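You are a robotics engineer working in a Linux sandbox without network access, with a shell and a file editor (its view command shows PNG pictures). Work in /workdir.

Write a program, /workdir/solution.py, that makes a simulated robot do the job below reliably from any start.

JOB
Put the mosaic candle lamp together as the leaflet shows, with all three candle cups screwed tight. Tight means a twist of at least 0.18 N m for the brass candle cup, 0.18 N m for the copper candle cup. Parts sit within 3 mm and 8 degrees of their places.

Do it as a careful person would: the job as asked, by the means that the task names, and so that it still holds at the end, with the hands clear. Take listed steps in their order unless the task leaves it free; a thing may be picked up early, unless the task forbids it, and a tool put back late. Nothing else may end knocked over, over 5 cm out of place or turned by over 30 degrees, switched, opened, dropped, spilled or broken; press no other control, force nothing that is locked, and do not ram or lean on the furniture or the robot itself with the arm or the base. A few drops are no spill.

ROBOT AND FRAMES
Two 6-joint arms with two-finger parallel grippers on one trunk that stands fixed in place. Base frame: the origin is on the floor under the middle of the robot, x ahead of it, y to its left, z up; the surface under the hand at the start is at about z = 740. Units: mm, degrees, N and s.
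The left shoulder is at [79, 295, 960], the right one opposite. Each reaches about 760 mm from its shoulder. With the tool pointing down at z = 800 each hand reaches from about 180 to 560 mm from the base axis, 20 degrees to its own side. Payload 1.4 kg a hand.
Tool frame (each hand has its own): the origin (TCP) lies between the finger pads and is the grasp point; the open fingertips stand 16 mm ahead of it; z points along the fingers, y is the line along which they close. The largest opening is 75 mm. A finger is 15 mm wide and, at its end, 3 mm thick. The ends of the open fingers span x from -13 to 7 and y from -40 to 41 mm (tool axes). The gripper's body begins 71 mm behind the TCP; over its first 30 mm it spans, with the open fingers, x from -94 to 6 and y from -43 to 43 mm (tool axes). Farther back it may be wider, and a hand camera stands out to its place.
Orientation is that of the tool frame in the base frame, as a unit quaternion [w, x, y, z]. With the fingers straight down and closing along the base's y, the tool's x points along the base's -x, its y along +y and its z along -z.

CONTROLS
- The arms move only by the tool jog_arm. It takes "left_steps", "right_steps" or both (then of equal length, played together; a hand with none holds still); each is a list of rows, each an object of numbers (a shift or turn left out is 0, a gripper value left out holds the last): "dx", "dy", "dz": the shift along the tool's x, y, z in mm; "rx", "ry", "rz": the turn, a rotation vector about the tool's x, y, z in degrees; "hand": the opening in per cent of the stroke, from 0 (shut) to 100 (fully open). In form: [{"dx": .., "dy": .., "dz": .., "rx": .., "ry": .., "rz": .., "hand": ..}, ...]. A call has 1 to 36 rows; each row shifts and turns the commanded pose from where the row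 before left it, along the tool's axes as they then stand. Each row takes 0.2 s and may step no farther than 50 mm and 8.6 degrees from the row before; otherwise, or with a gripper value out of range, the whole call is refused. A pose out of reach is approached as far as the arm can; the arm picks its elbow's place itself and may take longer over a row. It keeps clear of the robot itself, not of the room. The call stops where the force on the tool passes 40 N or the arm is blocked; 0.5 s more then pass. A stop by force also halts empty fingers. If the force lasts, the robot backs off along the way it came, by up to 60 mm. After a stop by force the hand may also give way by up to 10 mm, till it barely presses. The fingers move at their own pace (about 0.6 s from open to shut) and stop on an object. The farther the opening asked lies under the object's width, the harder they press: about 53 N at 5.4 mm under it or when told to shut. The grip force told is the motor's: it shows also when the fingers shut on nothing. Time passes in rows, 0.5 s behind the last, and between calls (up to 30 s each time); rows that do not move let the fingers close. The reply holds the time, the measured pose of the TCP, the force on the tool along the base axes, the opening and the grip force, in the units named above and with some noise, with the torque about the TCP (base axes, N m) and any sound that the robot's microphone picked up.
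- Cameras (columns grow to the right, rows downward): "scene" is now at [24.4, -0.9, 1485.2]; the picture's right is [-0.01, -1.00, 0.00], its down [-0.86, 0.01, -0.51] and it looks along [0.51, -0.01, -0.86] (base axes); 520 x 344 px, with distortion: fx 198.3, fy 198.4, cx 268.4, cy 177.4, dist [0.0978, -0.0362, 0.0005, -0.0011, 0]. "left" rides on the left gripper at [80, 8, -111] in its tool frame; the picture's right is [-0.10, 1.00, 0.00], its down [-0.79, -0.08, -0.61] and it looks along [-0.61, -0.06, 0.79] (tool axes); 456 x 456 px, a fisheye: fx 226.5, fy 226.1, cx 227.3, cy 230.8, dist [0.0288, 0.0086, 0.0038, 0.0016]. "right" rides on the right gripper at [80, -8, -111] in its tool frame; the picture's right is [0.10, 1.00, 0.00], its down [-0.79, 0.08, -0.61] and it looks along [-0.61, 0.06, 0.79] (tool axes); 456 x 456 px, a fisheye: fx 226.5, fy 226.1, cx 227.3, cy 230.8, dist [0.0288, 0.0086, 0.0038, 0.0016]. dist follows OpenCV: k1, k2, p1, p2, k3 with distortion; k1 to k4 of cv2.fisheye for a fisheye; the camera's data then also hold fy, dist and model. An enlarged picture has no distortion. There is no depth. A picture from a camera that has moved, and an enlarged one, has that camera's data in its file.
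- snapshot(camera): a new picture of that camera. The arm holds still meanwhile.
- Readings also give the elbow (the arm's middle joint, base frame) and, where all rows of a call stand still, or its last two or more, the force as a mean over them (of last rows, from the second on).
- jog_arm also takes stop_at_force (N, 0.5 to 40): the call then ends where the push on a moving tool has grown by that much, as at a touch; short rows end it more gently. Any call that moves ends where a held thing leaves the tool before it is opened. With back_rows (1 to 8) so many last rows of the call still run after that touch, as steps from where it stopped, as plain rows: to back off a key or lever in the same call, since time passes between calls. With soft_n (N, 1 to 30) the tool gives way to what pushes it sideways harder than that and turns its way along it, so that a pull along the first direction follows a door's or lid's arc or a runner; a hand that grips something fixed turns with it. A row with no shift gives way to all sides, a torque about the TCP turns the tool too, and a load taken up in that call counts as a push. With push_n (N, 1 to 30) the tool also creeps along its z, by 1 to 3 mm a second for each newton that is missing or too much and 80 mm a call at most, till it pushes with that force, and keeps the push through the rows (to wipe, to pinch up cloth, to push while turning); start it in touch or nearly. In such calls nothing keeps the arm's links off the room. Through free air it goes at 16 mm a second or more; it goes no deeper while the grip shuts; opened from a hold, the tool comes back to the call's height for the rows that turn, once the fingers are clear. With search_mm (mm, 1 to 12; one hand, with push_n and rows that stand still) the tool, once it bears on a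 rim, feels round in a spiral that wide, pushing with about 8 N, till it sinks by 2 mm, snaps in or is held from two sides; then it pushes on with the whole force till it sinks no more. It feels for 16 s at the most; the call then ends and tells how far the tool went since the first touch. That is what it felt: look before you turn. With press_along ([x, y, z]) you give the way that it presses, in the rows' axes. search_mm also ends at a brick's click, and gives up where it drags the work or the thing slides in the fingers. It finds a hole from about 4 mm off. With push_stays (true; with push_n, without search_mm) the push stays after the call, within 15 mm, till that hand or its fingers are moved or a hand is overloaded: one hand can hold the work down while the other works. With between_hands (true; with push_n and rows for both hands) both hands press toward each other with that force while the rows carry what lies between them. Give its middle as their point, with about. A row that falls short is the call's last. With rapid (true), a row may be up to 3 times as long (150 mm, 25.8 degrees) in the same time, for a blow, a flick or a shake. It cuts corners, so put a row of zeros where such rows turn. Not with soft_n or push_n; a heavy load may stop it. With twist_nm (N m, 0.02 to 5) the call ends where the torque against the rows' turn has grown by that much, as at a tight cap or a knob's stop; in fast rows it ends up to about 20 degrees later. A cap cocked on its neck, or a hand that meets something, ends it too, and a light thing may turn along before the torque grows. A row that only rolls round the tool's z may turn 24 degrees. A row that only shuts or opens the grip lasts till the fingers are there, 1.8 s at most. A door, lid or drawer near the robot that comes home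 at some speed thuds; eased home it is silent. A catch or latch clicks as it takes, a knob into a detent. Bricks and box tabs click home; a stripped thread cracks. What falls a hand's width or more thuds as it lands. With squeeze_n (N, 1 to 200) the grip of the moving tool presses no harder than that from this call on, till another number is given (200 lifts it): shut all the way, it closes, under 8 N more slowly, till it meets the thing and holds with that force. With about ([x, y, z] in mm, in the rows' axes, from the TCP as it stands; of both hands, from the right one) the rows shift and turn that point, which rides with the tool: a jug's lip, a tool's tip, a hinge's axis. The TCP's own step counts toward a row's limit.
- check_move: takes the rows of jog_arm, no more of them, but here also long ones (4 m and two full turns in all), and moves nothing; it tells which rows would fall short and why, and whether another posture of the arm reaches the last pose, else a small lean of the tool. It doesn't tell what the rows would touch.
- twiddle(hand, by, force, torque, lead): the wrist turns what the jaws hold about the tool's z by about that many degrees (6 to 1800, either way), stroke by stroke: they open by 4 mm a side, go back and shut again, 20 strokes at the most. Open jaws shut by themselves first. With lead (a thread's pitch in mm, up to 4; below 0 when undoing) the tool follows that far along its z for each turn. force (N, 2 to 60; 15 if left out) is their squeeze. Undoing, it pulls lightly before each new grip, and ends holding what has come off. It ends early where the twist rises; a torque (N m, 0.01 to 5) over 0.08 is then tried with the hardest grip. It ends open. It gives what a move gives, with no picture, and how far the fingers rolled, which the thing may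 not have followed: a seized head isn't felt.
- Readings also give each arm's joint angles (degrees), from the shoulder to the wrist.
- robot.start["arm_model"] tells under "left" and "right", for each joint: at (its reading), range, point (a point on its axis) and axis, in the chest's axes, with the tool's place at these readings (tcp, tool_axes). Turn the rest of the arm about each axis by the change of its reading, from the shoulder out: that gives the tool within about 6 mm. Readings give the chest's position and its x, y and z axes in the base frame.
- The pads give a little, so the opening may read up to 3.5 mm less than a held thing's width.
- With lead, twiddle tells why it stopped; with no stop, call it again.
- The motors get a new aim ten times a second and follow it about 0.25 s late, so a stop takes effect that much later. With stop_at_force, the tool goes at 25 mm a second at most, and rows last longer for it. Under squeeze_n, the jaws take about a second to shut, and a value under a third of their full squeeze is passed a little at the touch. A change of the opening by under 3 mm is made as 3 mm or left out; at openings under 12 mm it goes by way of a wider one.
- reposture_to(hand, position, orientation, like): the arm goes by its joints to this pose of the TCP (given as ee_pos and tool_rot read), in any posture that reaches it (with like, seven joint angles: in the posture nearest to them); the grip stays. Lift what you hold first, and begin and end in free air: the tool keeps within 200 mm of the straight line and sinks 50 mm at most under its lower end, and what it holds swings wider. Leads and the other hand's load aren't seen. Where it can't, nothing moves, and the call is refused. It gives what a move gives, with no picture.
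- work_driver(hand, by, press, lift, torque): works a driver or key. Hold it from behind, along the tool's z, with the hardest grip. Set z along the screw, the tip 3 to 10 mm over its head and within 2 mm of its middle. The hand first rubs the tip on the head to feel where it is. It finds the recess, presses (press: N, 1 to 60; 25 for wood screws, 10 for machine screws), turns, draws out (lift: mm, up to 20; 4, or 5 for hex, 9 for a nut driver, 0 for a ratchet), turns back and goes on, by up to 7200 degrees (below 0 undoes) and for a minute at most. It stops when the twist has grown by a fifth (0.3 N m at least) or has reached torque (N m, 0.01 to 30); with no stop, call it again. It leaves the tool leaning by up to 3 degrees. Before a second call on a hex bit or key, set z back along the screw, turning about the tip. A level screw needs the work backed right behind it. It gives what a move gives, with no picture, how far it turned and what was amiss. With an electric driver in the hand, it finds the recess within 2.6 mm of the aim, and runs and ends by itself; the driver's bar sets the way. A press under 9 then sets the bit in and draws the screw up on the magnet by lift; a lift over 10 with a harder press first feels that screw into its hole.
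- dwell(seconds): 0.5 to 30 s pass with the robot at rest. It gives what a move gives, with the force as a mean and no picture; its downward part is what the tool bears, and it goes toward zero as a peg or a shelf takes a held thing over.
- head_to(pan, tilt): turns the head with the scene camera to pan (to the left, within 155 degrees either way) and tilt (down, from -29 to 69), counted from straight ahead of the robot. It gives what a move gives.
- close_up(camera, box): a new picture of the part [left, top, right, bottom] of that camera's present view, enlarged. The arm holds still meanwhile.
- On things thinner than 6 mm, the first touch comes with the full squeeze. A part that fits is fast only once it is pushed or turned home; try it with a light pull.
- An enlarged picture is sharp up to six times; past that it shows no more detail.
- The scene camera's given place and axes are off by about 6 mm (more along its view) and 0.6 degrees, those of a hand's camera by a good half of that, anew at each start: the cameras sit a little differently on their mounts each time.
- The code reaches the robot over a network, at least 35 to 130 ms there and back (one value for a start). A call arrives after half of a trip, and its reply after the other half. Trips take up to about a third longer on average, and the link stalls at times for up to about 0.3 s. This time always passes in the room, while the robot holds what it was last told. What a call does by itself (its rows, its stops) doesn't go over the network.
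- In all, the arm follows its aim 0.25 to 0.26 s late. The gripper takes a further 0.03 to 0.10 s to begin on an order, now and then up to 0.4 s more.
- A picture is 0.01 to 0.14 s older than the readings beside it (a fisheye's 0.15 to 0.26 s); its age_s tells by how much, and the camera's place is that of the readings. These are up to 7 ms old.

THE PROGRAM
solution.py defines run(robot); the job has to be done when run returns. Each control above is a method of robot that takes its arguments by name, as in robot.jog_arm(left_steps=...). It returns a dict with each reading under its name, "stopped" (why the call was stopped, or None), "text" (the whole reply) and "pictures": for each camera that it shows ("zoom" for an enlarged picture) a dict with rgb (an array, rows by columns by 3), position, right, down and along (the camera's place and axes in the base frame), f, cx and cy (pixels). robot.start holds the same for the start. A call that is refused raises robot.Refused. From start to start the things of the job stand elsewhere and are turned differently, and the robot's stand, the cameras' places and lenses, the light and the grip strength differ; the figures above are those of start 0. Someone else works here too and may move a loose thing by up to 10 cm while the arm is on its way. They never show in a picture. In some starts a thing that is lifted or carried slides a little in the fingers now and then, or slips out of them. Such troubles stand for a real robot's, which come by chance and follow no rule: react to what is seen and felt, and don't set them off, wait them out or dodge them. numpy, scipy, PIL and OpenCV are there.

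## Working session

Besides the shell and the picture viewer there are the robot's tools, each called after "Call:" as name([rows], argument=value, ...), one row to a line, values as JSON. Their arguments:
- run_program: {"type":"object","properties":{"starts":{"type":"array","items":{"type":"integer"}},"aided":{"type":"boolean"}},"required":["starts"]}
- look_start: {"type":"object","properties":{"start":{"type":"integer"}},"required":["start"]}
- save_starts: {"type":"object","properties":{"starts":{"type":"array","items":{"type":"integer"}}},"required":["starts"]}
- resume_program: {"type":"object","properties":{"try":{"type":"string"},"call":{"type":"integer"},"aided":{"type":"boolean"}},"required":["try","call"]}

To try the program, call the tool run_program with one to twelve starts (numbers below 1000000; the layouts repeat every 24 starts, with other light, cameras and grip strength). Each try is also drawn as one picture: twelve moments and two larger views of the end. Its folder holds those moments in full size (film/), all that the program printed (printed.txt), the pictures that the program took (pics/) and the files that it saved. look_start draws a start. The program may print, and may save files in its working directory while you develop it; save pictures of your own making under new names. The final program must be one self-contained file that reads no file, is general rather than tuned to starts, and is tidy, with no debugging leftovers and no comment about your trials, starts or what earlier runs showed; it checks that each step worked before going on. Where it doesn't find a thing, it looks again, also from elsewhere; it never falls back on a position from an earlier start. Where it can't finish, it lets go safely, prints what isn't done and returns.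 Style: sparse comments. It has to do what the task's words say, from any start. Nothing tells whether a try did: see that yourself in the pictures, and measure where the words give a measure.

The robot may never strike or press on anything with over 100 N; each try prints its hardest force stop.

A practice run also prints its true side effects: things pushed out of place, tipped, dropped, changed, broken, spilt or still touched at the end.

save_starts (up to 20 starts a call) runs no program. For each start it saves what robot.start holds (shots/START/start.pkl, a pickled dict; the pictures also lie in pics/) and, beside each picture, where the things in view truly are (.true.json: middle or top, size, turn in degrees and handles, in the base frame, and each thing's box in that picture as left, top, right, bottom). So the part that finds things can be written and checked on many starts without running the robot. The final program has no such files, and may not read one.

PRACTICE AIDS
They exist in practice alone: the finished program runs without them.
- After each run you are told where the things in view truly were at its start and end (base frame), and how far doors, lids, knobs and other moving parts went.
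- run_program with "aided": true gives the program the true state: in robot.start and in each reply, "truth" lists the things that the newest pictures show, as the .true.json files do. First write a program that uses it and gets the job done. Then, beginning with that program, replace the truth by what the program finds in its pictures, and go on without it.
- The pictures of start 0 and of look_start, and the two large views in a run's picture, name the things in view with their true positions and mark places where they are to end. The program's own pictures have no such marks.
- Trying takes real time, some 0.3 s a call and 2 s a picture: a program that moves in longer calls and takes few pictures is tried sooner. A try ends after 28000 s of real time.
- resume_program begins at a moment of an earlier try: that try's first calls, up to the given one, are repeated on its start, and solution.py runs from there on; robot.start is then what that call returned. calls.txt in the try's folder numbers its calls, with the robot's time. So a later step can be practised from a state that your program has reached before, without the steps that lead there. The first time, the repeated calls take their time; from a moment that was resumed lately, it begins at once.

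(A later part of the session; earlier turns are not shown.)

View /tmp/a.png

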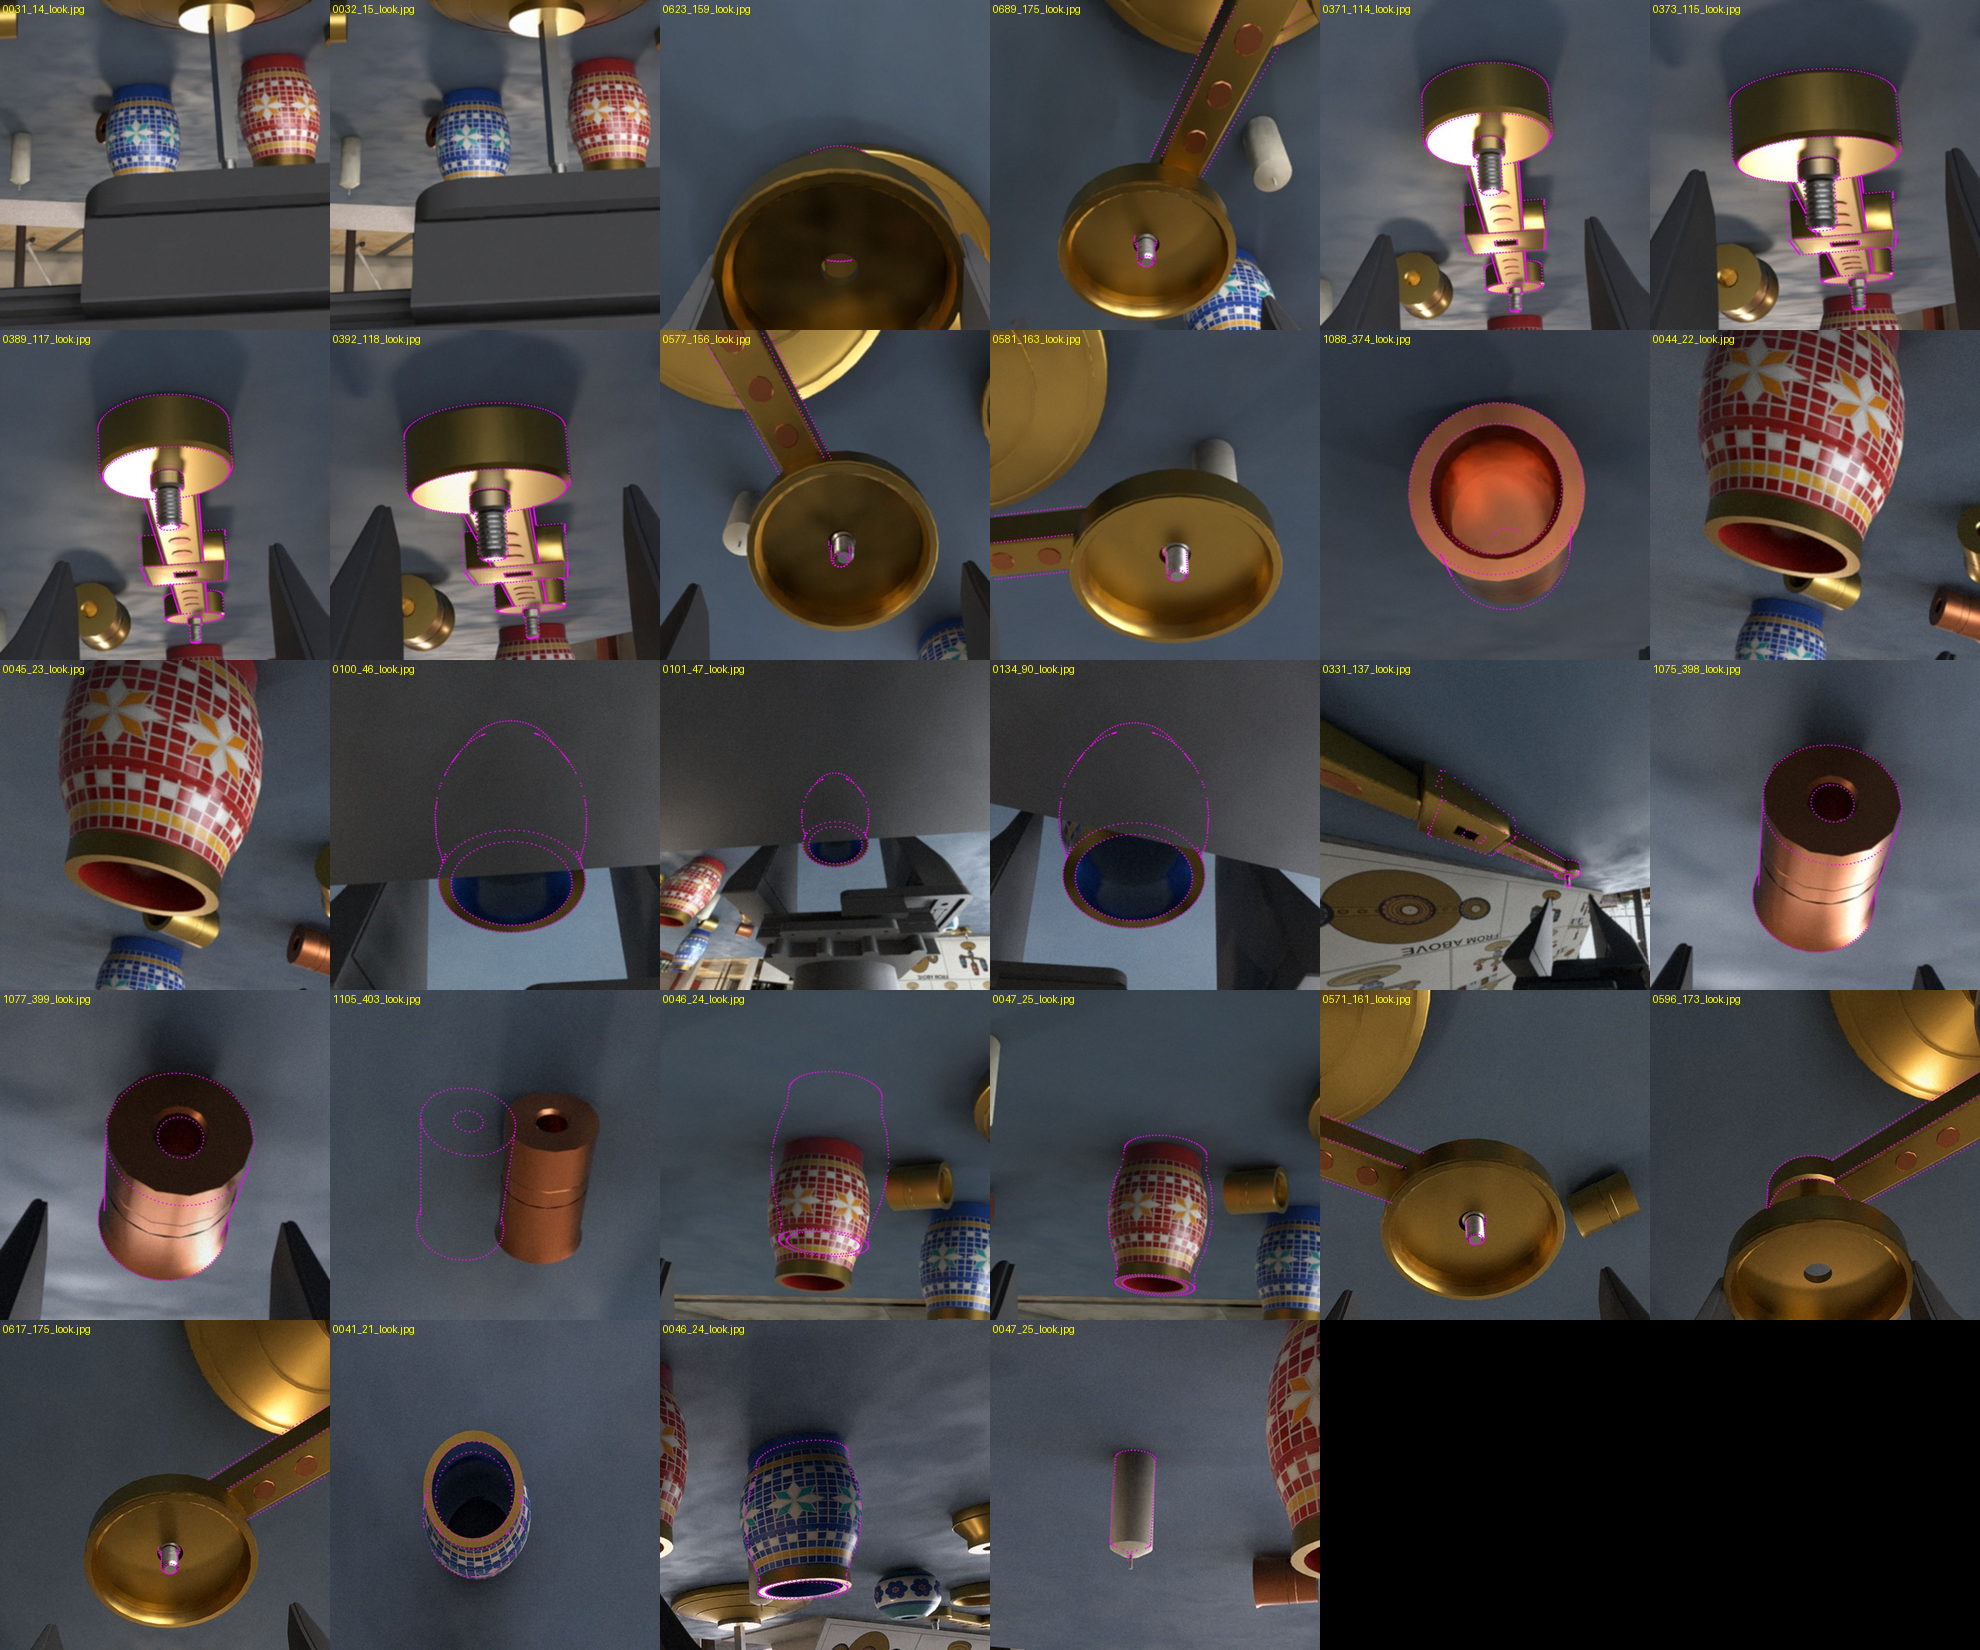

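```bash
cd /workdir && wc -l src/*.py && cat src/10_base.py src/20_shapes.py
```

```text
   140 src/10_base.py
   133 src/20_shapes.py
   181 src/30_vision.py
    54 src/40_belief.py
   205 src/50_robot.py
    92 src/60_things.py
   170 src/62_scan.py
   112 src/65_space.py
   335 src/70_plan.py
   182 src/80_bench.py
   141 src/85_hands.py
   330 src/90_job.py
  2075 total
"""Assembles the mosaic candle lamp with two soft arms, guided by the cameras."""
import collections
import contextlib
import functools
import itertools

import cv2
import numpy as np
from scipy.spatial import ConvexHull
from scipy.spatial.transform import Rotation

TABLE = 740.0
SIDE = {"left": 1, "right": -1}
EX, EY, EZ = np.eye(3)
rad, deg, norm = np.radians, np.degrees, np.linalg.norm


class Trouble(Exception):
    """A step did not work; it may be tried again."""


# ---------------------------------------------------------------- poses (4 x 4)

def unit(v):
    return v / (norm(v, axis=-1, keepdims=True) + 1e-12)


def pose(p=(0, 0, 0), R=np.eye(3)):
    p, R = np.asarray(p, float), np.asarray(R, float)
    T = np.zeros(np.broadcast_shapes(p.shape[:-1], R.shape[:-2]) + (4, 4))
    T[..., :3, :3], T[..., :3, 3], T[..., 3, 3] = R, p, 1
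    return T


def spin(axis, angle):
    """Turn about the x, y or z axis (0, 1, 2), in radians."""
    c, s = np.cos(angle), np.sin(angle)
    T = np.tile(np.eye(4), np.shape(angle) + (1, 1))
    i, j = (axis + 1) % 3, (axis + 2) % 3
    T[..., i, i], T[..., i, j], T[..., j, i], T[..., j, j] = c, -s, s, c
    return T


def inv(T):
    R = np.swapaxes(T[..., :3, :3], -1, -2)
    return pose(-(R @ T[..., :3, 3:])[..., 0], R)


def apply(T, X):
    return np.asarray(X, float) @ np.swapaxes(T[..., :3, :3], -1, -2) + (T[..., None, :3, 3] if T.ndim > 2 else T[:3, 3])


def rotvec(T):
    return Rotation.from_matrix(T[..., :3, :3]).as_rotvec()


def nudge(x, pivot):
    """Motion that turns by x[3:] about the pivot and shifts by x[:3]."""
    R = Rotation.from_rotvec(x[3:]).as_matrix()
    return pose(pivot + x[:3] - R @ pivot, R)


def twist(T, pivot):
    return np.r_[apply(T, pivot) - pivot, rotvec(T)]


def between(A, B, t):
    t = np.asarray(t, float)[..., None]
    return pose(A[:3, 3] + t * (B - A)[:3, 3], A[:3, :3] @ Rotation.from_rotvec(t * rotvec(inv(A) @ B)).as_matrix())


def swing(a, b):
    """Shortest rotation vector from direction a to direction b."""
    return unit(np.cross(a, b)) * np.arccos(np.clip(a @ b, -1, 1))


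def lean(T):
    return deg(np.arccos(np.clip(T[2, 2], -1, 1)))


def heading(v):
    return np.arctan2(v[..., 1], v[..., 0])


def wrap(a, period=2 * np.pi):
    return (a + period / 2) % period - period / 2


def up(z):
    return pose(np.multiply.outer(z, EZ))


# ---------------------------------------------------------------- arm kinematics

Q_LOW, Q_HIGH = rad([-148, -88, 2, -88, 2, -118]), rad([173, 118, 175, 88, 178, 118])
UPPER_ARM, FOREARM, ELBOW_BEND = 264.0, np.hypot(245, 60), np.arctan2(60, 245)
TOOL = pose([166.3, 0, -44]) @ spin(1, np.pi / 2)
DOWN = spin(1, np.pi)


def shoulder(side):
    return np.array([60.0, 300 * side, 960])


def frames(side, q):
    """Frames of the six joints, then of the tool."""
    F = [pose(shoulder(side)) @ spin(2, -side * q[..., 0])]
    for offset, axis, angle in (([20, 0, 0], 1, q[..., 1]), ([0, 0, UPPER_ARM], 1, q[..., 2] - np.pi / 2),
                                ([245, 0, 60], 1, q[..., 3]), ([74, 0, 0], 2, side * (q[..., 4] - np.pi / 2)),
                                ([0, 0, 0], 0, -side * q[..., 5])):
        F.append(F[-1] @ pose(offset) @ spin(axis, angle))
    return F + [F[-1] @ TOOL]


def joints(side, T, error=None):
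    """Joint angles for tool poses, and the room left to the nearest limit in degrees."""
    x, y, z = (T[..., :3, k] for k in range(3))
    w = T[..., :3, 3] - 44 * x - 166.3 * z - shoulder(side)
    pan = heading(w)
    c, s = np.cos(pan), np.sin(pan)
    pitch = np.arctan2(-z[..., 2], z[..., 0] * c + z[..., 1] * s)
    yaw = np.arcsin(np.clip(z[..., 1] * c - z[..., 0] * s, -1, 1))
    out, high = np.hypot(w[..., 0], w[..., 1]) - 20 - 74 * np.cos(pitch), w[..., 2] + 74 * np.sin(pitch)
    cos = (out ** 2 + high ** 2 - UPPER_ARM ** 2 - FOREARM ** 2) / (2 * UPPER_ARM * FOREARM)
    bend = np.arccos(np.clip(cos, -1, 1))
    lift = np.arctan2(out, high) - np.arctan2(FOREARM * np.sin(bend), UPPER_ARM + FOREARM * np.cos(bend))
    top = np.stack([np.sin(pitch) * c, np.sin(pitch) * s, np.cos(pitch)], -1)
    roll = np.arctan2(-(y * top).sum(-1), -(x * top).sum(-1))
    elbow = bend + ELBOW_BEND
    q = np.stack([-side * pan, lift, elbow, pitch + np.pi / 2 - lift - elbow, np.pi / 2 + side * yaw, side * roll], -1)
    if error:
        q = q - error(q - error(q))
        bend = q[..., 2] - ELBOW_BEND
    room = deg(np.minimum(q - Q_LOW, Q_HIGH - q).min(-1))
    return q, np.minimum(room, np.minimum(deg(bend) - 10, 25 + 100 * (1 - cos)) - 1000 * np.maximum(cos - 1, 0))


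def aimed(yaw, tilt):
    """Tool attitude: fingers down, then swung toward the heading yaw by tilt."""
    return spin(2, yaw) @ spin(1, -tilt) @ DOWN


# ---------------------------------------------------------------- shapes

def box_corners(low, high):
    return np.where(np.indices((2, 2, 2)).reshape(3, -1).T, high, low)


class Lathe:
    """Turned part. The outline runs anticlockwise in (radius, height, mark); a mark of 1 is a
    ring that shows, 0 shows only on the silhouette, -1 is never relied on."""

    def __init__(self, *outline):
        outline = np.array(outline, float)
        self.P, self.mark = outline[:, :2], outline[:, 2]
        step = np.roll(self.P, -1, 0) - self.P
        self.length, self.normal = norm(step, axis=1), unit(step[:, ::-1] * [1, -1])
        (_, z0), (r, z1) = self.P.min(0), self.P.max(0)
        self.low, self.high = np.array([-r, -r, z0]), np.array([r, r, z1])
        grid = np.zeros((int((z1 - z0) * 5) + 12, int(r * 5) + 12), np.uint8)
        cv2.fillPoly(grid, [np.round((self.P - [0, z0 - 1]) * 80).astype(np.int32)], 1, shift=4)
        self.grid = cv2.erode(grid, np.ones((3, 3), np.uint8)) > 0
        rings = [apply(spin(2, np.linspace(0, 2 * np.pi, 21)), [[r, 0, z]])[:, 0] for r, z in self.P]
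        self.pieces = [np.vstack([rings[i - 1], rings[i]]) for i in range(len(rings)) if self.normal[i - 1, 0] > .05]

    def inside(self, X):
        i = ((X[..., 2] - self.low[2] + 1) * 5 + .5).astype(int).clip(0, self.grid.shape[0] - 1)
        j = (np.hypot(X[..., 0], X[..., 1]) * 5 + .5).astype(int).clip(0, self.grid.shape[1] - 1)
        return self.grid[i, j]

    def edges(self, eye, step):
        """Points and tangents of the rings and silhouette lines seen from the eye."""
        away, toward = np.hypot(eye[0], eye[1]) + 1e-9, heading(eye)
        out = [np.zeros((0, 6))]
        for i, (r, z) in enumerate(self.P):
            n, m, j = self.normal[i], self.normal[i - 1], (i + 1) % len(self.P)
            if r > 1 and self.mark[i] >= 0:
                a = np.linspace(0, 2 * np.pi, max(16, int(2 * np.pi * r / step)), endpoint=False)
                u = away * np.cos(a - toward) - r
                f, g = n[0] * u + n[1] * (eye[2] - z) > 0, m[0] * u + m[1] * (eye[2] - z) > 0
                a = a[f | g if self.mark[i] else f ^ g]
                out.append(np.c_[r * np.cos(a), r * np.sin(a), 0 * a + z, -np.sin(a), np.cos(a), 0 * a])
            if n[0] > .05 and max(self.mark[i], self.mark[j]) >= 0:
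                cos = (r - n[1] * (eye[2] - z) / n[0]) / away
                count = int(self.length[i] / step + .5)
                if abs(cos) < .97 and count:
                    rr, zz = (self.P[i] + np.outer((np.arange(count) + .5) / count, self.P[j] - self.P[i])).T
                    for a in (toward + np.arccos(cos), toward - np.arccos(cos)):
                        along = [-n[1] * np.cos(a), -n[1] * np.sin(a), n[0]]
                        out.append(np.c_[rr * np.cos(a), rr * np.sin(a), zz, np.tile(along, (count, 1))])
        return np.vstack(out)


class Block:
    """Box, maybe with a square hole down its middle; axes names the directions of its useful edges."""

    def __init__(self, low, high, hole=0, axes=(0, 1, 2)):
        self.low, self.high, self.hole, self.axes = np.array(low, float), np.array(high, float), hole, axes
        self.pieces = [box_corners(self.low, self.high)]

    def inside(self, X):
        solid = ((X > self.low + .25) & (X < self.high - .25)).all(-1)
        return solid & (np.abs(X[..., :2]).max(-1) > self.hole + .25) if self.hole else solid

    def edges(self, eye, step):
        boxes = [(self.low, self.high, self.axes)]
        if self.hole:
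            boxes.append((np.r_[-self.hole, -self.hole, self.high[2]], np.r_[self.hole, self.hole, self.high[2]], (0, 1)))
        out = []
        for low, high, axes in boxes:
            for k in axes:
                i, j = (k + 1) % 3, (k + 2) % 3
                count = max(2, int((high - low)[k] / step))
                for a in {low[i], high[i]}:
                    for b in {low[j], high[j]}:
                        line = np.zeros((count, 6))
                        line[:, i], line[:, j], line[:, 3 + k] = a, b, 1
                        line[:, k] = np.linspace(low[k] + 1, high[k] - 1, count)
                        out.append(line)
        return np.vstack(out)


class Wire:
    """Outline that hides nothing."""

    def __init__(self, corners):
        self.P, self.low, self.high = corners, corners.min(0), corners.max(0)

    def inside(self, X):
        return np.zeros(X.shape[:-1], bool)

    def edges(self, eye, step):
        return np.array([(*p, *unit(b - a)) for a, b in zip(self.P, self.P[1:]) for p in np.linspace(a, b, 9)[1::2]])


def hides(shape, X, eye):
    """Which points lie behind the shape, both in the shape's frame."""
    d = unit(eye - X) + 1e-9
    a, b = (shape.low - X) / d, (shape.high - X) / d
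    near, far = np.maximum(np.minimum(a, b).max(1), .5), np.minimum(np.maximum(a, b).min(1), norm(eye - X, axis=1))
    hit = far > near
    t = near[hit, None] + (far - near)[hit, None] * np.linspace(0, 1, 48)
    hit[hit] = shape.inside(X[hit, None] + d[hit, None] * t[..., None]).any(1)
    return hit


FINGERTIP = np.array([(-23.7, 0, -9.3), (-16, 0, 2.4), (-10.5, 0, 8.9), (-6, 0, 13.4), (0, 0, 15.4), (7, 0, 14.6), (7, 1.9, 15.4), (7, 2.8, 13.9),
                      (7, 3.4, 8.9), (7, 4.1, 3.1), (7, 5.4, -4.9), (7, 6.7, -11.6), (7, 8.2, -15.9), (7, 11.5, -23.6)])
ARM_REACH = 95.0
HERE = np.eye(4)
BAR_END = Lathe((0, 0, 0), (16, 0, 0), (16, 11, 0), (15.2, 12, 1), (0, 12, 0))
STUD = Lathe((0, 12, -1), (3.8, 12, 0), (3.8, 15, 0), (2.9, 15, -1), (2.9, 24.3, 0), (2.3, 25, 1), (0, 25, 0))
FOOT_BASE = Lathe((0, 0, 0), (72, 0, 0), (72, 7, 0), (68, 11.5, 0), (45, 19, 0), (22, 25, 0), (22, 32, 1), (0, 32, 0))
ROD_SQUARE = Block((-4, -4, 32), (4, 4, 114), axes=(2,))
ROD_ROUND = Lathe((0, 114, -1), (3.9, 114, 0), (3.9, 171.5, 0), (3.1, 172.5, 1), (0, 172.5, 0))
SHAPES = {
    "foot": [(FOOT_BASE, HERE), (ROD_SQUARE, HERE), (ROD_ROUND, HERE)],
    "bell": [(Lathe((6, 0, 1), (20.8, 0, 0), (20.8, 7, 0), (21.6, 8.5, 0), (20.8, 9.3, 1), (13.4, 18.5, 0), (13.9, 26, 1), (6, 26, 1)), HERE)],
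    "ball": [(Lathe((6, 0, 1), (13.1, 0, 0), (21.7, 8, 0), (22.9, 10.5, 1), (25.2, 16, 0), (25.2, 28, 0), (22.9, 33.5, 1), (21.7, 36, 1),
                    (13.1, 44, 1), (6, 44, 1)), HERE)],
    "bar": [(Block((-15, -16, 0), (15, 16, 12), hole=4.4), HERE)]
    + [(Block((x, -7.3, 0), (x + 66, 7.3, 11.6), axes=(0,)), HERE) for x in (-81, 15)]
    + [(shape, pose([x, 0, 0])) for x in (-ARM_REACH, ARM_REACH) for shape in (BAR_END, STUD)],
    "column": [(Lathe((4.2, 0, 1), (14, 0, 0), (14, 9, 1), (9.2, 14, 1), (9.2, 31, 0), (14, 36, 0), (14, 45, 1), (4.2, 45, 1)), HERE)],
    "pan": [(Lathe((4.2, 0, 0), (28.8, 0, 0), (29.3, 10.5, 0), (29.9, 11.2, 0), (29.1, 12, 0), (27, 12, 0), (26.1, 4, -1), (4.2, 4, 1)), HERE)],
    "cup": [(Lathe((4, 0, 1), (12.9, 0, 1), (12.9, 31, 0), (14.2, 34, 1), (10.8, 34, 1), (10, 30, -1), (10, 16, -1), (3.3, 16, -1)), HERE)],
    "candle": [(Lathe((0, 0, 0), (9.1, 0, 0), (9.1, 39.5, 0), (.7, 43.5, -1), (.7, 48, 0), (0, 48, 0)), HERE)],
    "shade": [(Lathe((21, 0, -1), (24.2, 0, 0), (24.7, 10, 0), (28, 20, 0), (29.6, 30, 0), (30.1, 38, 0), (29.4, 46, 0), (27.4, 56, 0),
                     (23.9, 66, 0), (22.2, 72, 0), (22.8, 80, 1), (18.8, 80, 1), (22, 40, -1)), HERE)],
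}
EXTENT = {kind: (np.min([T[:3, 3] + s.low for s, T in parts], 0), np.max([T[:3, 3] + s.high for s, T in parts], 0))
          for kind, parts in SHAPES.items()}
HEIGHT = {kind: high[2] for kind, (_, high) in EXTENT.items()}
```

```bash
cd /workdir && cat src/30_vision.py src/40_belief.py
```

```text
# ---------------------------------------------------------------- fitting shapes to pictures

COLOUR_AXES = np.array([[1, 0, -1], [-.65, 1.3, -.65], [.2, .2, .2]], np.float32).T
FINGER = np.array([(x, y, z) for x, z, thick in ((7, 16, 3), (-6, 16, 3), (7, -8, 7), (7, -70, 27), (-94, -70, 27), (-94, -58, 9))
                   for y in (0, thick)], float)
HOUSING = np.array([(x, y, z) for x in (-94, 7) for y in (-60, 60) for z in (-70, -200)], float)


def sample(image, U):
    U = U.astype(np.float32)
    return cv2.remap(image, U[..., 0], U[..., 1], cv2.INTER_LINEAR, borderMode=cv2.BORDER_REPLICATE)


def hull_planes(corners, margin):
    planes = ConvexHull(corners).equations
    return planes[:, :3], planes[:, 3] - margin


class View:
    """A picture with its camera; screens are convex bodies (the own gripper) that hide what lies behind."""

    def __init__(self, picture, frame=HERE, screens=()):
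        self.picture, self.rgb, self.screens = picture, picture["rgb"], screens
        u, _, v = np.linalg.svd(np.c_[picture["right"], picture["down"], picture["along"]])
        self.T = frame @ pose(picture["position"], u @ v)
        self.f, self.middle = picture["f"], np.array([picture["cx"], picture["cy"]])
        self.size = np.array(self.rgb.shape[1::-1])
        self.layers = {}

    @property
    def eye(self):
        return self.T[:3, 3]

    def layer(self, blur):
        if blur not in self.layers:
            self.layers[blur] = cv2.GaussianBlur(self.rgb.astype(np.float32), (0, 0), blur) @ COLOUR_AXES
        return self.layers[blur]

    def project(self, X):
        v = (X - self.eye) @ self.T[:3, :3]
        model, k = self.picture.get("model"), self.picture.get("dist")
        if model == "fisheye":
            a = np.arctan2(norm(v[..., :2], axis=-1), v[..., 2])[..., None]
            flat = unit(v[..., :2]) * a * np.polyval([*k[::-1], 1], a * a)
        else:
            flat = v[..., :2] / np.maximum(v[..., 2:], 1)
            if model == "radial":
                flat = flat * np.polyval([k[1], k[0], 1], np.minimum((flat ** 2).sum(-1, keepdims=True), 2.6))
        return flat * [self.f, self.picture.get("fy", self.f)] + self.middle

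    def shows(self, X, border=4):
        U = self.project(X)
        seen = ((U > border) & (U < self.size - border)).all(-1)
        if self.picture.get("model") == "fisheye":
            seen &= norm(U - self.middle, axis=-1) < 215
        for normals, offsets in self.screens:
            here, there = X @ normals.T + offsets, normals @ self.eye + offsets
            t = here / (here - there + 1e-12)
            enter = np.where(there < here, t, 0).max(1).clip(0)
            leave = np.where(there > here, t, 1).min(1).clip(max=1)
            seen &= enter >= leave
        return seen

    def probe(self, U, across, reach):
        """Distance to the likeliest edge along each normal, and how clear that edge is."""
        pace = max(1, round(reach / 8))
        k = np.arange(-np.ceil(reach / pace) - 2, np.ceil(reach / pace) + 3) * pace
        line = U[:, None] + across[:, None] * k[:, None]
        along = across[:, None, ::-1] * [1, -1] * pace
        colour = sum(sample(self.layer(.8 * pace), line + along * w) for w in (-1.5, 0, 1.5)) / 3
        light = colour[..., 2].mean(1, keepdims=True) / .6 + 25
        slope, k = norm(colour[:, 2:] - colour[:, :-2], axis=2) / light, k[1:-1]
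        peak = (slope[:, 1:-1] >= slope[:, 2:]) & (slope[:, 1:-1] > slope[:, :-2])
        score = np.minimum(slope[:, 1:-1], .3) * peak * np.exp(-1.4 * (k[1:-1] / reach) ** 2)
        i, j = np.arange(len(U)), score.argmax(1) + 1
        a, b, c = slope[i, j - 1], slope[i, j], slope[i, j + 1]
        offset = k[j] + pace * np.clip(.5 * (a - c) / np.minimum(a - 2 * b + c, -1e-9), -.5, .5)
        return offset, np.clip((b - .02) / .07, 0, 1) * (score.max(1) > 0)

    def slide(self, U, across, reach):
        """Shift of the whole outline, in pixels, that lays it best on the picture's edges."""
        pace = max(1, round(reach / 24))
        F = self.layer(.9 * pace)
        F = F / (cv2.blur(F[..., 2], (6 * pace + 1,) * 2)[..., None] / .6 + 25) * pace / 4
        pick = np.linspace(0, len(U) - 1, min(len(U), 200)).astype(int)
        k = np.arange(-(reach // pace), reach // pace + 1) * pace
        shifts = np.stack(np.meshgrid(k, k), -1).reshape(-1, 2)
        gx, gy = (sample(cv2.Sobel(F, -1, *d), U[pick, None] + shifts) for d in ((1, 0), (0, 1)))
        mx, my = across[pick, 0, None, None], across[pick, 1, None, None]
        score = np.clip(norm(gx * mx + gy * my, axis=2) - norm(gx * my - gy * mx, axis=2), 0, .15).mean(0)
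        return shifts[(score * (1 - .15 * (norm(shifts, axis=1) / max(reach, 1)) ** 2)).argmax()]


def solids(kind, T):
    return [(shape, T @ offset) for shape, offset in SHAPES[kind]]


def outline(view, bodies, others=(), border=4):
    """Edge points and tangents of the bodies that the view should show."""
    out = [np.zeros((0, 6))]
    for shape, T in bodies:
        eye = apply(inv(T), view.eye)
        middle = (shape.low + shape.high) / 2
        span = norm(shape.high - shape.low) / 2 * view.f / max(norm(eye - middle), 30)
        if (np.abs(view.project(apply(T, middle)) - view.size / 2) < view.size / 2 + 2 * span - min(border, 0)).all():
            E = shape.edges(eye, max(.7, 4.5 * norm(eye - middle) / view.f))
            out.append(np.c_[apply(T, E[:, :3]), E[:, 3:] @ T[:3, :3].T])
    E = np.vstack(out)
    E = E[view.shows(E[:, :3], border)]
    for shape, T in [*bodies, *others]:
        back = inv(T)
        E = E[~hides(shape, apply(back, E[:, :3]), apply(back, view.eye))]
    return E


def imaged(view, E):
    U = view.project(E[:, :3])
    return U, unit((view.project(E[:, :3] + .1 * E[:, 3:]) - U)[:, ::-1] * [1, -1])


class Fit:
    """Rigid motion M that lays the bodies on the pictures' edges. The prior is the covariance of
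    that motion about the pivot; search is how far off, in mm, the bodies may appear."""

    def __init__(self, views, bodies, pivot, prior, search=0, fixed=(), moving=(), start=HERE):
        self.M, self.pivot, self.match, self.count = start, np.asarray(pivot, float), 0.0, 0
        self.views, self.bodies, self.fixed, self.moving = views, bodies, fixed, moving
        self.prior = np.linalg.inv(prior if np.ndim(prior) == 2 else np.diag(np.square(prior, dtype=float)))
        self.info = np.zeros((6, 6))
        if search:
            self.jump(views[0], search)
        for stage in ((9, 6), (5, 4), (3, 3)):
            edges = [self.edges(view) for view in views]
            self.count = sum(map(len, edges))
            if self.count < 12:
                return
            for reach in stage:
                self.step(edges, reach)

    def edges(self, view, border=4):
        moved = [[(shape, self.M @ T) for shape, T in group] for group in (self.bodies, self.moving)]
        E, back = outline(view, moved[0], [*moved[1], *self.fixed], border), inv(self.M)
        return np.c_[apply(back, E[:, :3]), E[:, 3:] @ back[:3, :3].T]

    def moved(self, E):
        return np.c_[apply(self.M, E[:, :3]), E[:, 3:] @ self.M[:3, :3].T]

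    def jump(self, view, search):
        E = self.moved(self.edges(view, -20))
        if len(E) >= 12:
            scale = np.mean((E[:, :3] - view.eye) @ view.T[:3, 2]) / view.f
            self.M = pose(view.T[:3, :2] @ view.slide(*imaged(view, E), search / scale) * scale) @ self.M

    def step(self, edges, reach):
        centre, rows = apply(self.M, self.pivot), []
        for view, E in zip(self.views, edges):
            if len(E):
                E = self.moved(E)
                U, across = imaged(view, E)
                J = np.stack([((view.project(E[:, :3] + .01 * a) - U) * across).sum(1) * 100 for a in np.eye(3)], 1)
                rows.append(np.c_[J, np.cross(E[:, :3] - centre, J), np.c_[view.probe(U, across, reach)]])
        rows = np.vstack(rows)
        J, offset, clear = rows[:, :6], rows[:, 6], rows[:, 7]
        x, done = np.zeros(6), twist(self.M, self.pivot)
        for width in (1, .6, .4, .4, .4):
            w = clear / (1 + ((offset - J @ x) / (reach * width)) ** 2) ** 2 * (1.5 / reach) ** 2
            self.info = J.T @ (J * w[:, None])
            x = np.linalg.solve(self.info + self.prior, J.T @ (w * offset) - self.prior @ done)
        self.M = nudge(x, centre) @ self.M
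        self.match = float((clear * (np.abs(offset - J @ x) < 1.3)).mean())

    @property
    def cov(self):
        return np.linalg.inv(self.info + self.prior)


def gripper_screens(tool, gap):
    fingers = [(FINGER + [0, gap / 2, 0]) * [1, s, 1] for s in (1, -1)]
    return [hull_planes(apply(tool, corners), 1.2) for corners in (*fingers, HOUSING)]


# ---------------------------------------------------------------- what is known of arms, cameras and things

# Per arm: joint offsets, sag of the two wrist joints, the arm's mount, the hand camera's mount.
ARM_GUESS = np.r_[np.zeros(6), rad([.45, .5]), 0, 0, 0, 0, rad(-1), 0, np.zeros(6)]
ARM_DOUBT = np.r_[rad([.7, 1, 1.3, 2.5, 2, 2, .3, .3]), 15, 10, 6, rad([.4, .4, .5]), 2.5, 2.5, 3.5, rad([.3, .3, .3])]
SCENE_DOUBT = np.r_[5, 5, 9, rad([.5, .5, .5])]
LENS = np.array([80, 0, -111.0])


def droop(side, q, x):
    """True less read joint angles."""
    F = frames(side, q)
    weight = apply(F[6], [[-35, 0, -115]])[..., 0, :]
    load = [np.cross(weight - F[j][..., :3, 3], -EZ)[..., None, :] @ axis[..., None] / 100
            for j, axis in ((3, F[3][..., :3, 1]), (4, side * F[4][..., :3, 2]))]
    return x[:6] + (load[0] * x[6] * np.eye(6)[3] + load[1] * x[7] * np.eye(6)[4])[..., 0, :]


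def true_tool(side, q, x):
    return nudge(x[8:14], shoulder(side)) @ frames(side, q + droop(side, q, x))[6]


class Belief:
    """Kalman filter over the errors of arms and cameras and the places (x, y, turn) of things."""

    def __init__(self):
        self.x, self.P = np.zeros(0), np.zeros((0, 0))

    def add(self, guess, doubt):
        first = len(self.x)
        self.x, self.P = np.r_[self.x, guess], np.pad(self.P, (0, len(guess)))
        slot = np.arange(first, len(self.x))
        self.reset(slot, guess, doubt)
        return slot

    def reset(self, slot, guess, doubt):
        self.x[slot], self.P[slot], self.P[:, slot] = guess, 0, 0
        self.P[slot, slot] = np.square(doubt)

    def slopes(self, slot, model, pivot):
        """How the twist of a modelled pose about the pivot depends on the state."""
        H, x = np.zeros((6, len(self.x))), self.x[slot]
        back = inv(model(x))
        H[:, slot] = np.transpose([twist(model(x + d) @ back, pivot) for d in np.eye(len(x)) * 1e-5]) * 1e5
        return H

    def learn(self, H, spread, found, left):
        """Takes in a twist that was expected within spread and is now known within left."""
        gain = self.P @ H.T @ np.linalg.inv(spread)
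        self.x = self.x + gain @ found
        self.P = self.P - gain @ (spread - left) @ gain.T
        self.P = (self.P + self.P.T) / 2
```

```bash
cd /workdir && cat src/50_robot.py src/60_things.py
```

```text
# ---------------------------------------------------------------- arms and cameras

STROKE = 75.0


class Rig:
    """The link to the robot, with its newest readings."""

    def __init__(self, robot):
        self.robot, self.reply, self.belief = robot, robot.start, Belief()
        self.arms = [Arm(self, name) for name in SIDE]
        self.head = Head(self)

    def call(self, name, **arguments):
        try:
            reply = getattr(self.robot, name)(**arguments)
        except self.robot.Refused as refusal:
            raise Trouble(f"{name} refused: {refusal}") from None
        if "left_ee_pos" in reply:
            self.reply = reply
        return reply

    def picture(self, camera, box=None):
        if box is None:
            return self.call("snapshot", camera=camera)["pictures"][camera]
        return self.call("close_up", camera=camera, box=[int(b) for b in box])["pictures"]["zoom"]


class Camera:
    """Takes pictures and places them where the camera is believed to be."""

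    def view(self, picture, read=None):
        view = View(picture, screens=self.screens())
        view.slot, view.model = self.slot, self.model(view.T if read is None else read)
        view.T = view.model(self.rig.belief.x[self.slot])
        return view

    def blind_view(self):
        return self.view(self.sample, self.camera_read)

    def snapshot(self):
        return self.view(self.rig.picture(self.name))

    def close_up(self, points):
        wide = self.blind_view()
        U = wide.project(points)
        half = np.clip(((U.max(0) - U.min(0)) / wide.size).max() / 2, 1 / 12, .36) * wide.size
        middle = np.clip((U.max(0) + U.min(0)) / 2, half + 1, wide.size - half - 1)
        return self.view(self.rig.picture(self.name, np.r_[middle - half, middle + half]))


class Head(Camera):
    def __init__(self, rig):
        self.rig, self.name, self.sample = rig, "scene", rig.reply["pictures"]["scene"]
        self.slot = rig.belief.add(np.zeros(6), SCENE_DOUBT)

    @property
    def camera_read(self):
        return View(self.sample).T

    def model(self, read):
        return lambda x: read @ nudge(x, np.zeros(3))

    def screens(self):
        return []

    def turn(self, pan, tilt):
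        self.rig.call("head_to", pan=pan, tilt=tilt)
        self.rig.call("dwell", seconds=.5)
        self.sample = self.rig.picture("scene")
        return self.view(self.sample)


class Arm(Camera):
    def __init__(self, rig, name):
        self.rig, self.name, self.side, self.sample = rig, name, SIDE[name], rig.reply["pictures"][name]
        self.mount, self.aim, self.load = inv(self.read) @ View(self.sample).T, self.read, None
        belief, self.way_out = rig.belief, (0, STROKE)
        self.slot = belief.add(ARM_GUESS, ARM_DOUBT)
        # The readings are truest in the middle of the arm's own side of the table.
        middle = pose([430, 300 * self.side, 800]) @ DOWN
        q = joints(self.side, middle)[0]
        H = belief.slopes(self.slot, lambda x: true_tool(self.side, q, x), middle[:3, 3])[:3]
        belief.learn(H, H @ belief.P @ H.T + 9 * np.eye(3), (middle - true_tool(self.side, q, self.errors))[:3, 3], 0)

    def reading(self, key):
        return self.rig.reply[f"{self.name}_{key}"]

    @property
    def read(self):
        return pose(self.reading("ee_pos"), Rotation.from_quat(np.roll(self.reading("tool_rot"), -1)).as_matrix())

    @property
    def q(self):
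        return joints(self.side, self.read)[0]

    @property
    def gap(self):
        return self.reading("finger_gap")

    @property
    def errors(self):
        return self.rig.belief.x[self.slot]

    @property
    def tool(self):
        return true_tool(self.side, self.q, self.errors)

    @property
    def camera_read(self):
        return self.read @ self.mount

    def model(self, read):
        q = joints(self.side, read @ inv(self.mount))[0]
        return lambda x: true_tool(self.side, q, x) @ nudge(x[14:], LENS) @ self.mount

    def screens(self):
        return gripper_screens(self.tool, self.gap)

    def solve(self, T):
        """Joint readings at which the tool truly stands at T, and the room left to the limits."""
        x = self.errors
        q, room = joints(self.side, inv(nudge(x[8:14], shoulder(self.side))) @ T, lambda q: droop(self.side, q, x))
        return q, room

    def reading_at(self, T):
        return frames(self.side, self.solve(T)[0])[6]

    def play(self, path, opening=None, rest=1, **options):
        """Commands these poses (as read) row by row; tells why it stopped early, if it did."""
        path = np.array([self.aim, *path])
        steps = inv(path[:-1]) @ path[1:]
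        rows = [dict(zip(("dx", "dy", "dz", "rx", "ry", "rz"), map(float, [*s[:3, 3], *deg(rotvec(s))]))) for s in steps]
        rows += [{"dz": 0.0} for _ in range(rest)]
        if opening is not None:
            rows[0]["hand"] = float(np.clip(opening / STROKE, 0, 1) * 100)
        for first in range(0, len(rows), 36):
            stopped = self.rig.call("jog_arm", **{self.name + "_steps": rows[first:first + 36]}, **options)["stopped"]
            if stopped:
                break
        self.aim = self.read if stopped or "push_n" in options else path[-1]
        return stopped

    def shift(self, start, end, pace=25, **options):
        """Moves the command along a straight line by as much as takes the tool from start to end."""
        count = int(max(norm((end - start)[:3, 3]) / pace, deg(norm(rotvec(inv(start) @ end))) / 7)) + 1
        path = self.reading_at(between(start, end, np.arange(count + 1) / count))
        return self.play(path[1:] @ inv(path[0]) @ self.aim, **options)

    def line(self, T, **options):
        return self.shift(self.tool, T, **options)

    def miss(self, T):
        d = inv(T) @ self.tool
        return norm(d[:3, 3]) + deg(norm(rotvec(d)))

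    def settle(self, T, within=1.0, tries=5):
        for _ in range(tries):
            if self.miss(T) < within:
                break
            self.line(T)

    def lower(self, goal, step=3, steer=1.0):
        """Sinks to the goal, or till something bears the hand; tells how far above the goal it stays."""
        strain, sent = 0, 0
        while True:
            T = self.tool
            height = (T - goal)[2, 3]
            if height < .7:
                return height
            drop = np.clip(height, 2, step if steer == 1 else np.clip(height / 4 - 2, step, 9))
            stopped = self.shift(T, up(-drop) @ between(T, up(height) @ goal, steer), rest=2)
            sent += drop
            strain = max(0, strain + drop - 1.3 * (T - self.tool)[2, 3]) * (sent > 6)
            if stopped or strain > 3:
                self.shift(T, up(strain) @ T)
                return (self.tool - goal)[2, 3]

    def roll(self, T, by, sink=0, **options):
        """Turns the tool from T about its own z, by degrees."""
        share = np.linspace(0, 1, int(abs(by) / 8.3) + 2)
        q = self.solve(up(-sink * np.sqrt(share)) @ T @ spin(2, rad(by) * share))[0]
        return self.play(frames(self.side, q[1:] - q[0] + joints(self.side, self.aim)[0])[6], **options)

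    def sweep(self, stations, **options):
        """Moves through these joint angles."""
        path, q = [], self.q
        for goal in stations:
            count = 1
            while True:
                poses = frames(self.side, np.linspace(q, goal, count + 1))[6]
                steps = inv(poses[:-1]) @ poses[1:]
                if norm(steps[:, :3, 3], axis=1).max() < 36 and deg(norm(rotvec(steps), axis=1)).max() < 7.5:
                    break
                count += 1
            path, q = [*path, *poses[1:]], goal
        lag = between(inv(self.read) @ self.aim, HERE, np.minimum(np.arange(1, len(path) + 1) / 6, 1))
        stopped = self.play(np.array(path) @ lag, rest=3, **options)
        self.aim = between(self.aim, self.read, .3)
        return stopped

    def fingers(self, opening, **options):
        self.play([], opening, **options)


# ---------------------------------------------------------------- things, and looking at them

PLAY = np.square([.8, .8, 1, *rad([.12, .12, .12])])


class Thing:
    """A part. Its seat is its pose on what carries it: an arm, another part, or else its own
    place (x, y, turn) on the table."""

    def __init__(self, belief, kind, colour):
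        self.belief, self.kind, self.colour = belief, kind, colour
        self.slot, self.seat, self.carrier, self.fitted = belief.add(np.zeros(3), np.ones(3)), HERE, None, False
        self.bound_for, self.grips_tried = None, collections.Counter()

    def __str__(self):
        return f"{self.colour} {self.kind}"

    def put(self, base, seat=HERE, doubt=2):
        self.seat, self.carrier = seat, None
        self.belief.reset(self.slot, [*base[:2, 3], heading(base[:3, 0])], 0)
        self.loosen(doubt)

    def loosen(self, doubt):
        turns = .02 if abs(self.seat[2, 2]) < .9 or self.kind == "bar" else .002 * (self.kind == "foot")
        self.belief.P[self.slot, self.slot] += np.square([doubt, doubt, doubt * turns])

    def model(self, x):
        return pose([x[0], x[1], TABLE]) @ spin(2, x[2]) @ self.seat

    @property
    def T(self):
        if self.carrier is None:
            return self.model(self.belief.x[self.slot])
        return (self.carrier.tool if isinstance(self.carrier, Arm) else self.carrier.T) @ self.seat

    @property
    def bodies(self):
        return solids(self.kind, self.T)

    @property
    def middle(self):
        return apply(self.T, [0, 0, HEIGHT[self.kind] / 2])

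    @property
    def raised(self):
        return self.T[2, 3] > TABLE + 45

    def corners(self, margin=0):
        low, high = EXTENT[self.kind]
        return apply(self.T, box_corners(low - margin, high + margin))

    def spread(self, view, pivot):
        """How the thing's pose in the view depends on the belief, and how uncertain it is."""
        H = self.belief.slopes(self.slot, self.model, pivot) - self.belief.slopes(view.slot, view.model, pivot)
        return H, H @ self.belief.P @ H.T + np.diag(PLAY)


class Fingers(Thing):
    """An arm's own fingertips, which show how its camera sits."""

    def __init__(self, arm):
        self.belief, self.slot, self.carrier = arm.rig.belief, arm.slot, None
        self.model = functools.partial(true_tool, arm.side, arm.q)
        self.wires = [Wire((FINGERTIP + [0, arm.gap / 2, 0]) * [1, side, 1]) for side in (1, -1)]

    def learn(self, arm):
        view = arm.close_up(apply(self.T, np.vstack([wire.P for wire in self.wires]) * 1.15))
        view.screens = ()
        fit = Sighting([view], self, [(wire, self.T) for wire in self.wires], self.T[:3, 3], search=7)
        if fit.match > .5 and fit.surprise < 5:
            fit.accept()


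class Sighting(Fit):
    """Fit of bodies that go with a thing to views taken from one place."""

    def __init__(self, views, thing, bodies, pivot, others=(), search=0, start=HERE):
        for view in views:
            view.T = view.model(thing.belief.x[view.slot])
        self.thing, (self.H, self.spread) = thing, thing.spread(views[0], pivot)
        super().__init__(views, bodies, pivot, self.spread, search, others, start=start)
        self.found, self.left = twist(self.M, pivot), np.linalg.inv(self.info / 4 + self.prior)
        self.surprise = np.sqrt(self.found @ self.prior @ self.found)

    def accept(self):
        """Learns from the fit, and gives the thing's pose just as it was seen."""
        view, belief = self.views[0], self.thing.belief
        seen = inv(view.T) @ self.M @ self.thing.T
        belief.learn(self.H, self.spread, self.found, self.left)
        return view.model(belief.x[view.slot]) @ seen
```

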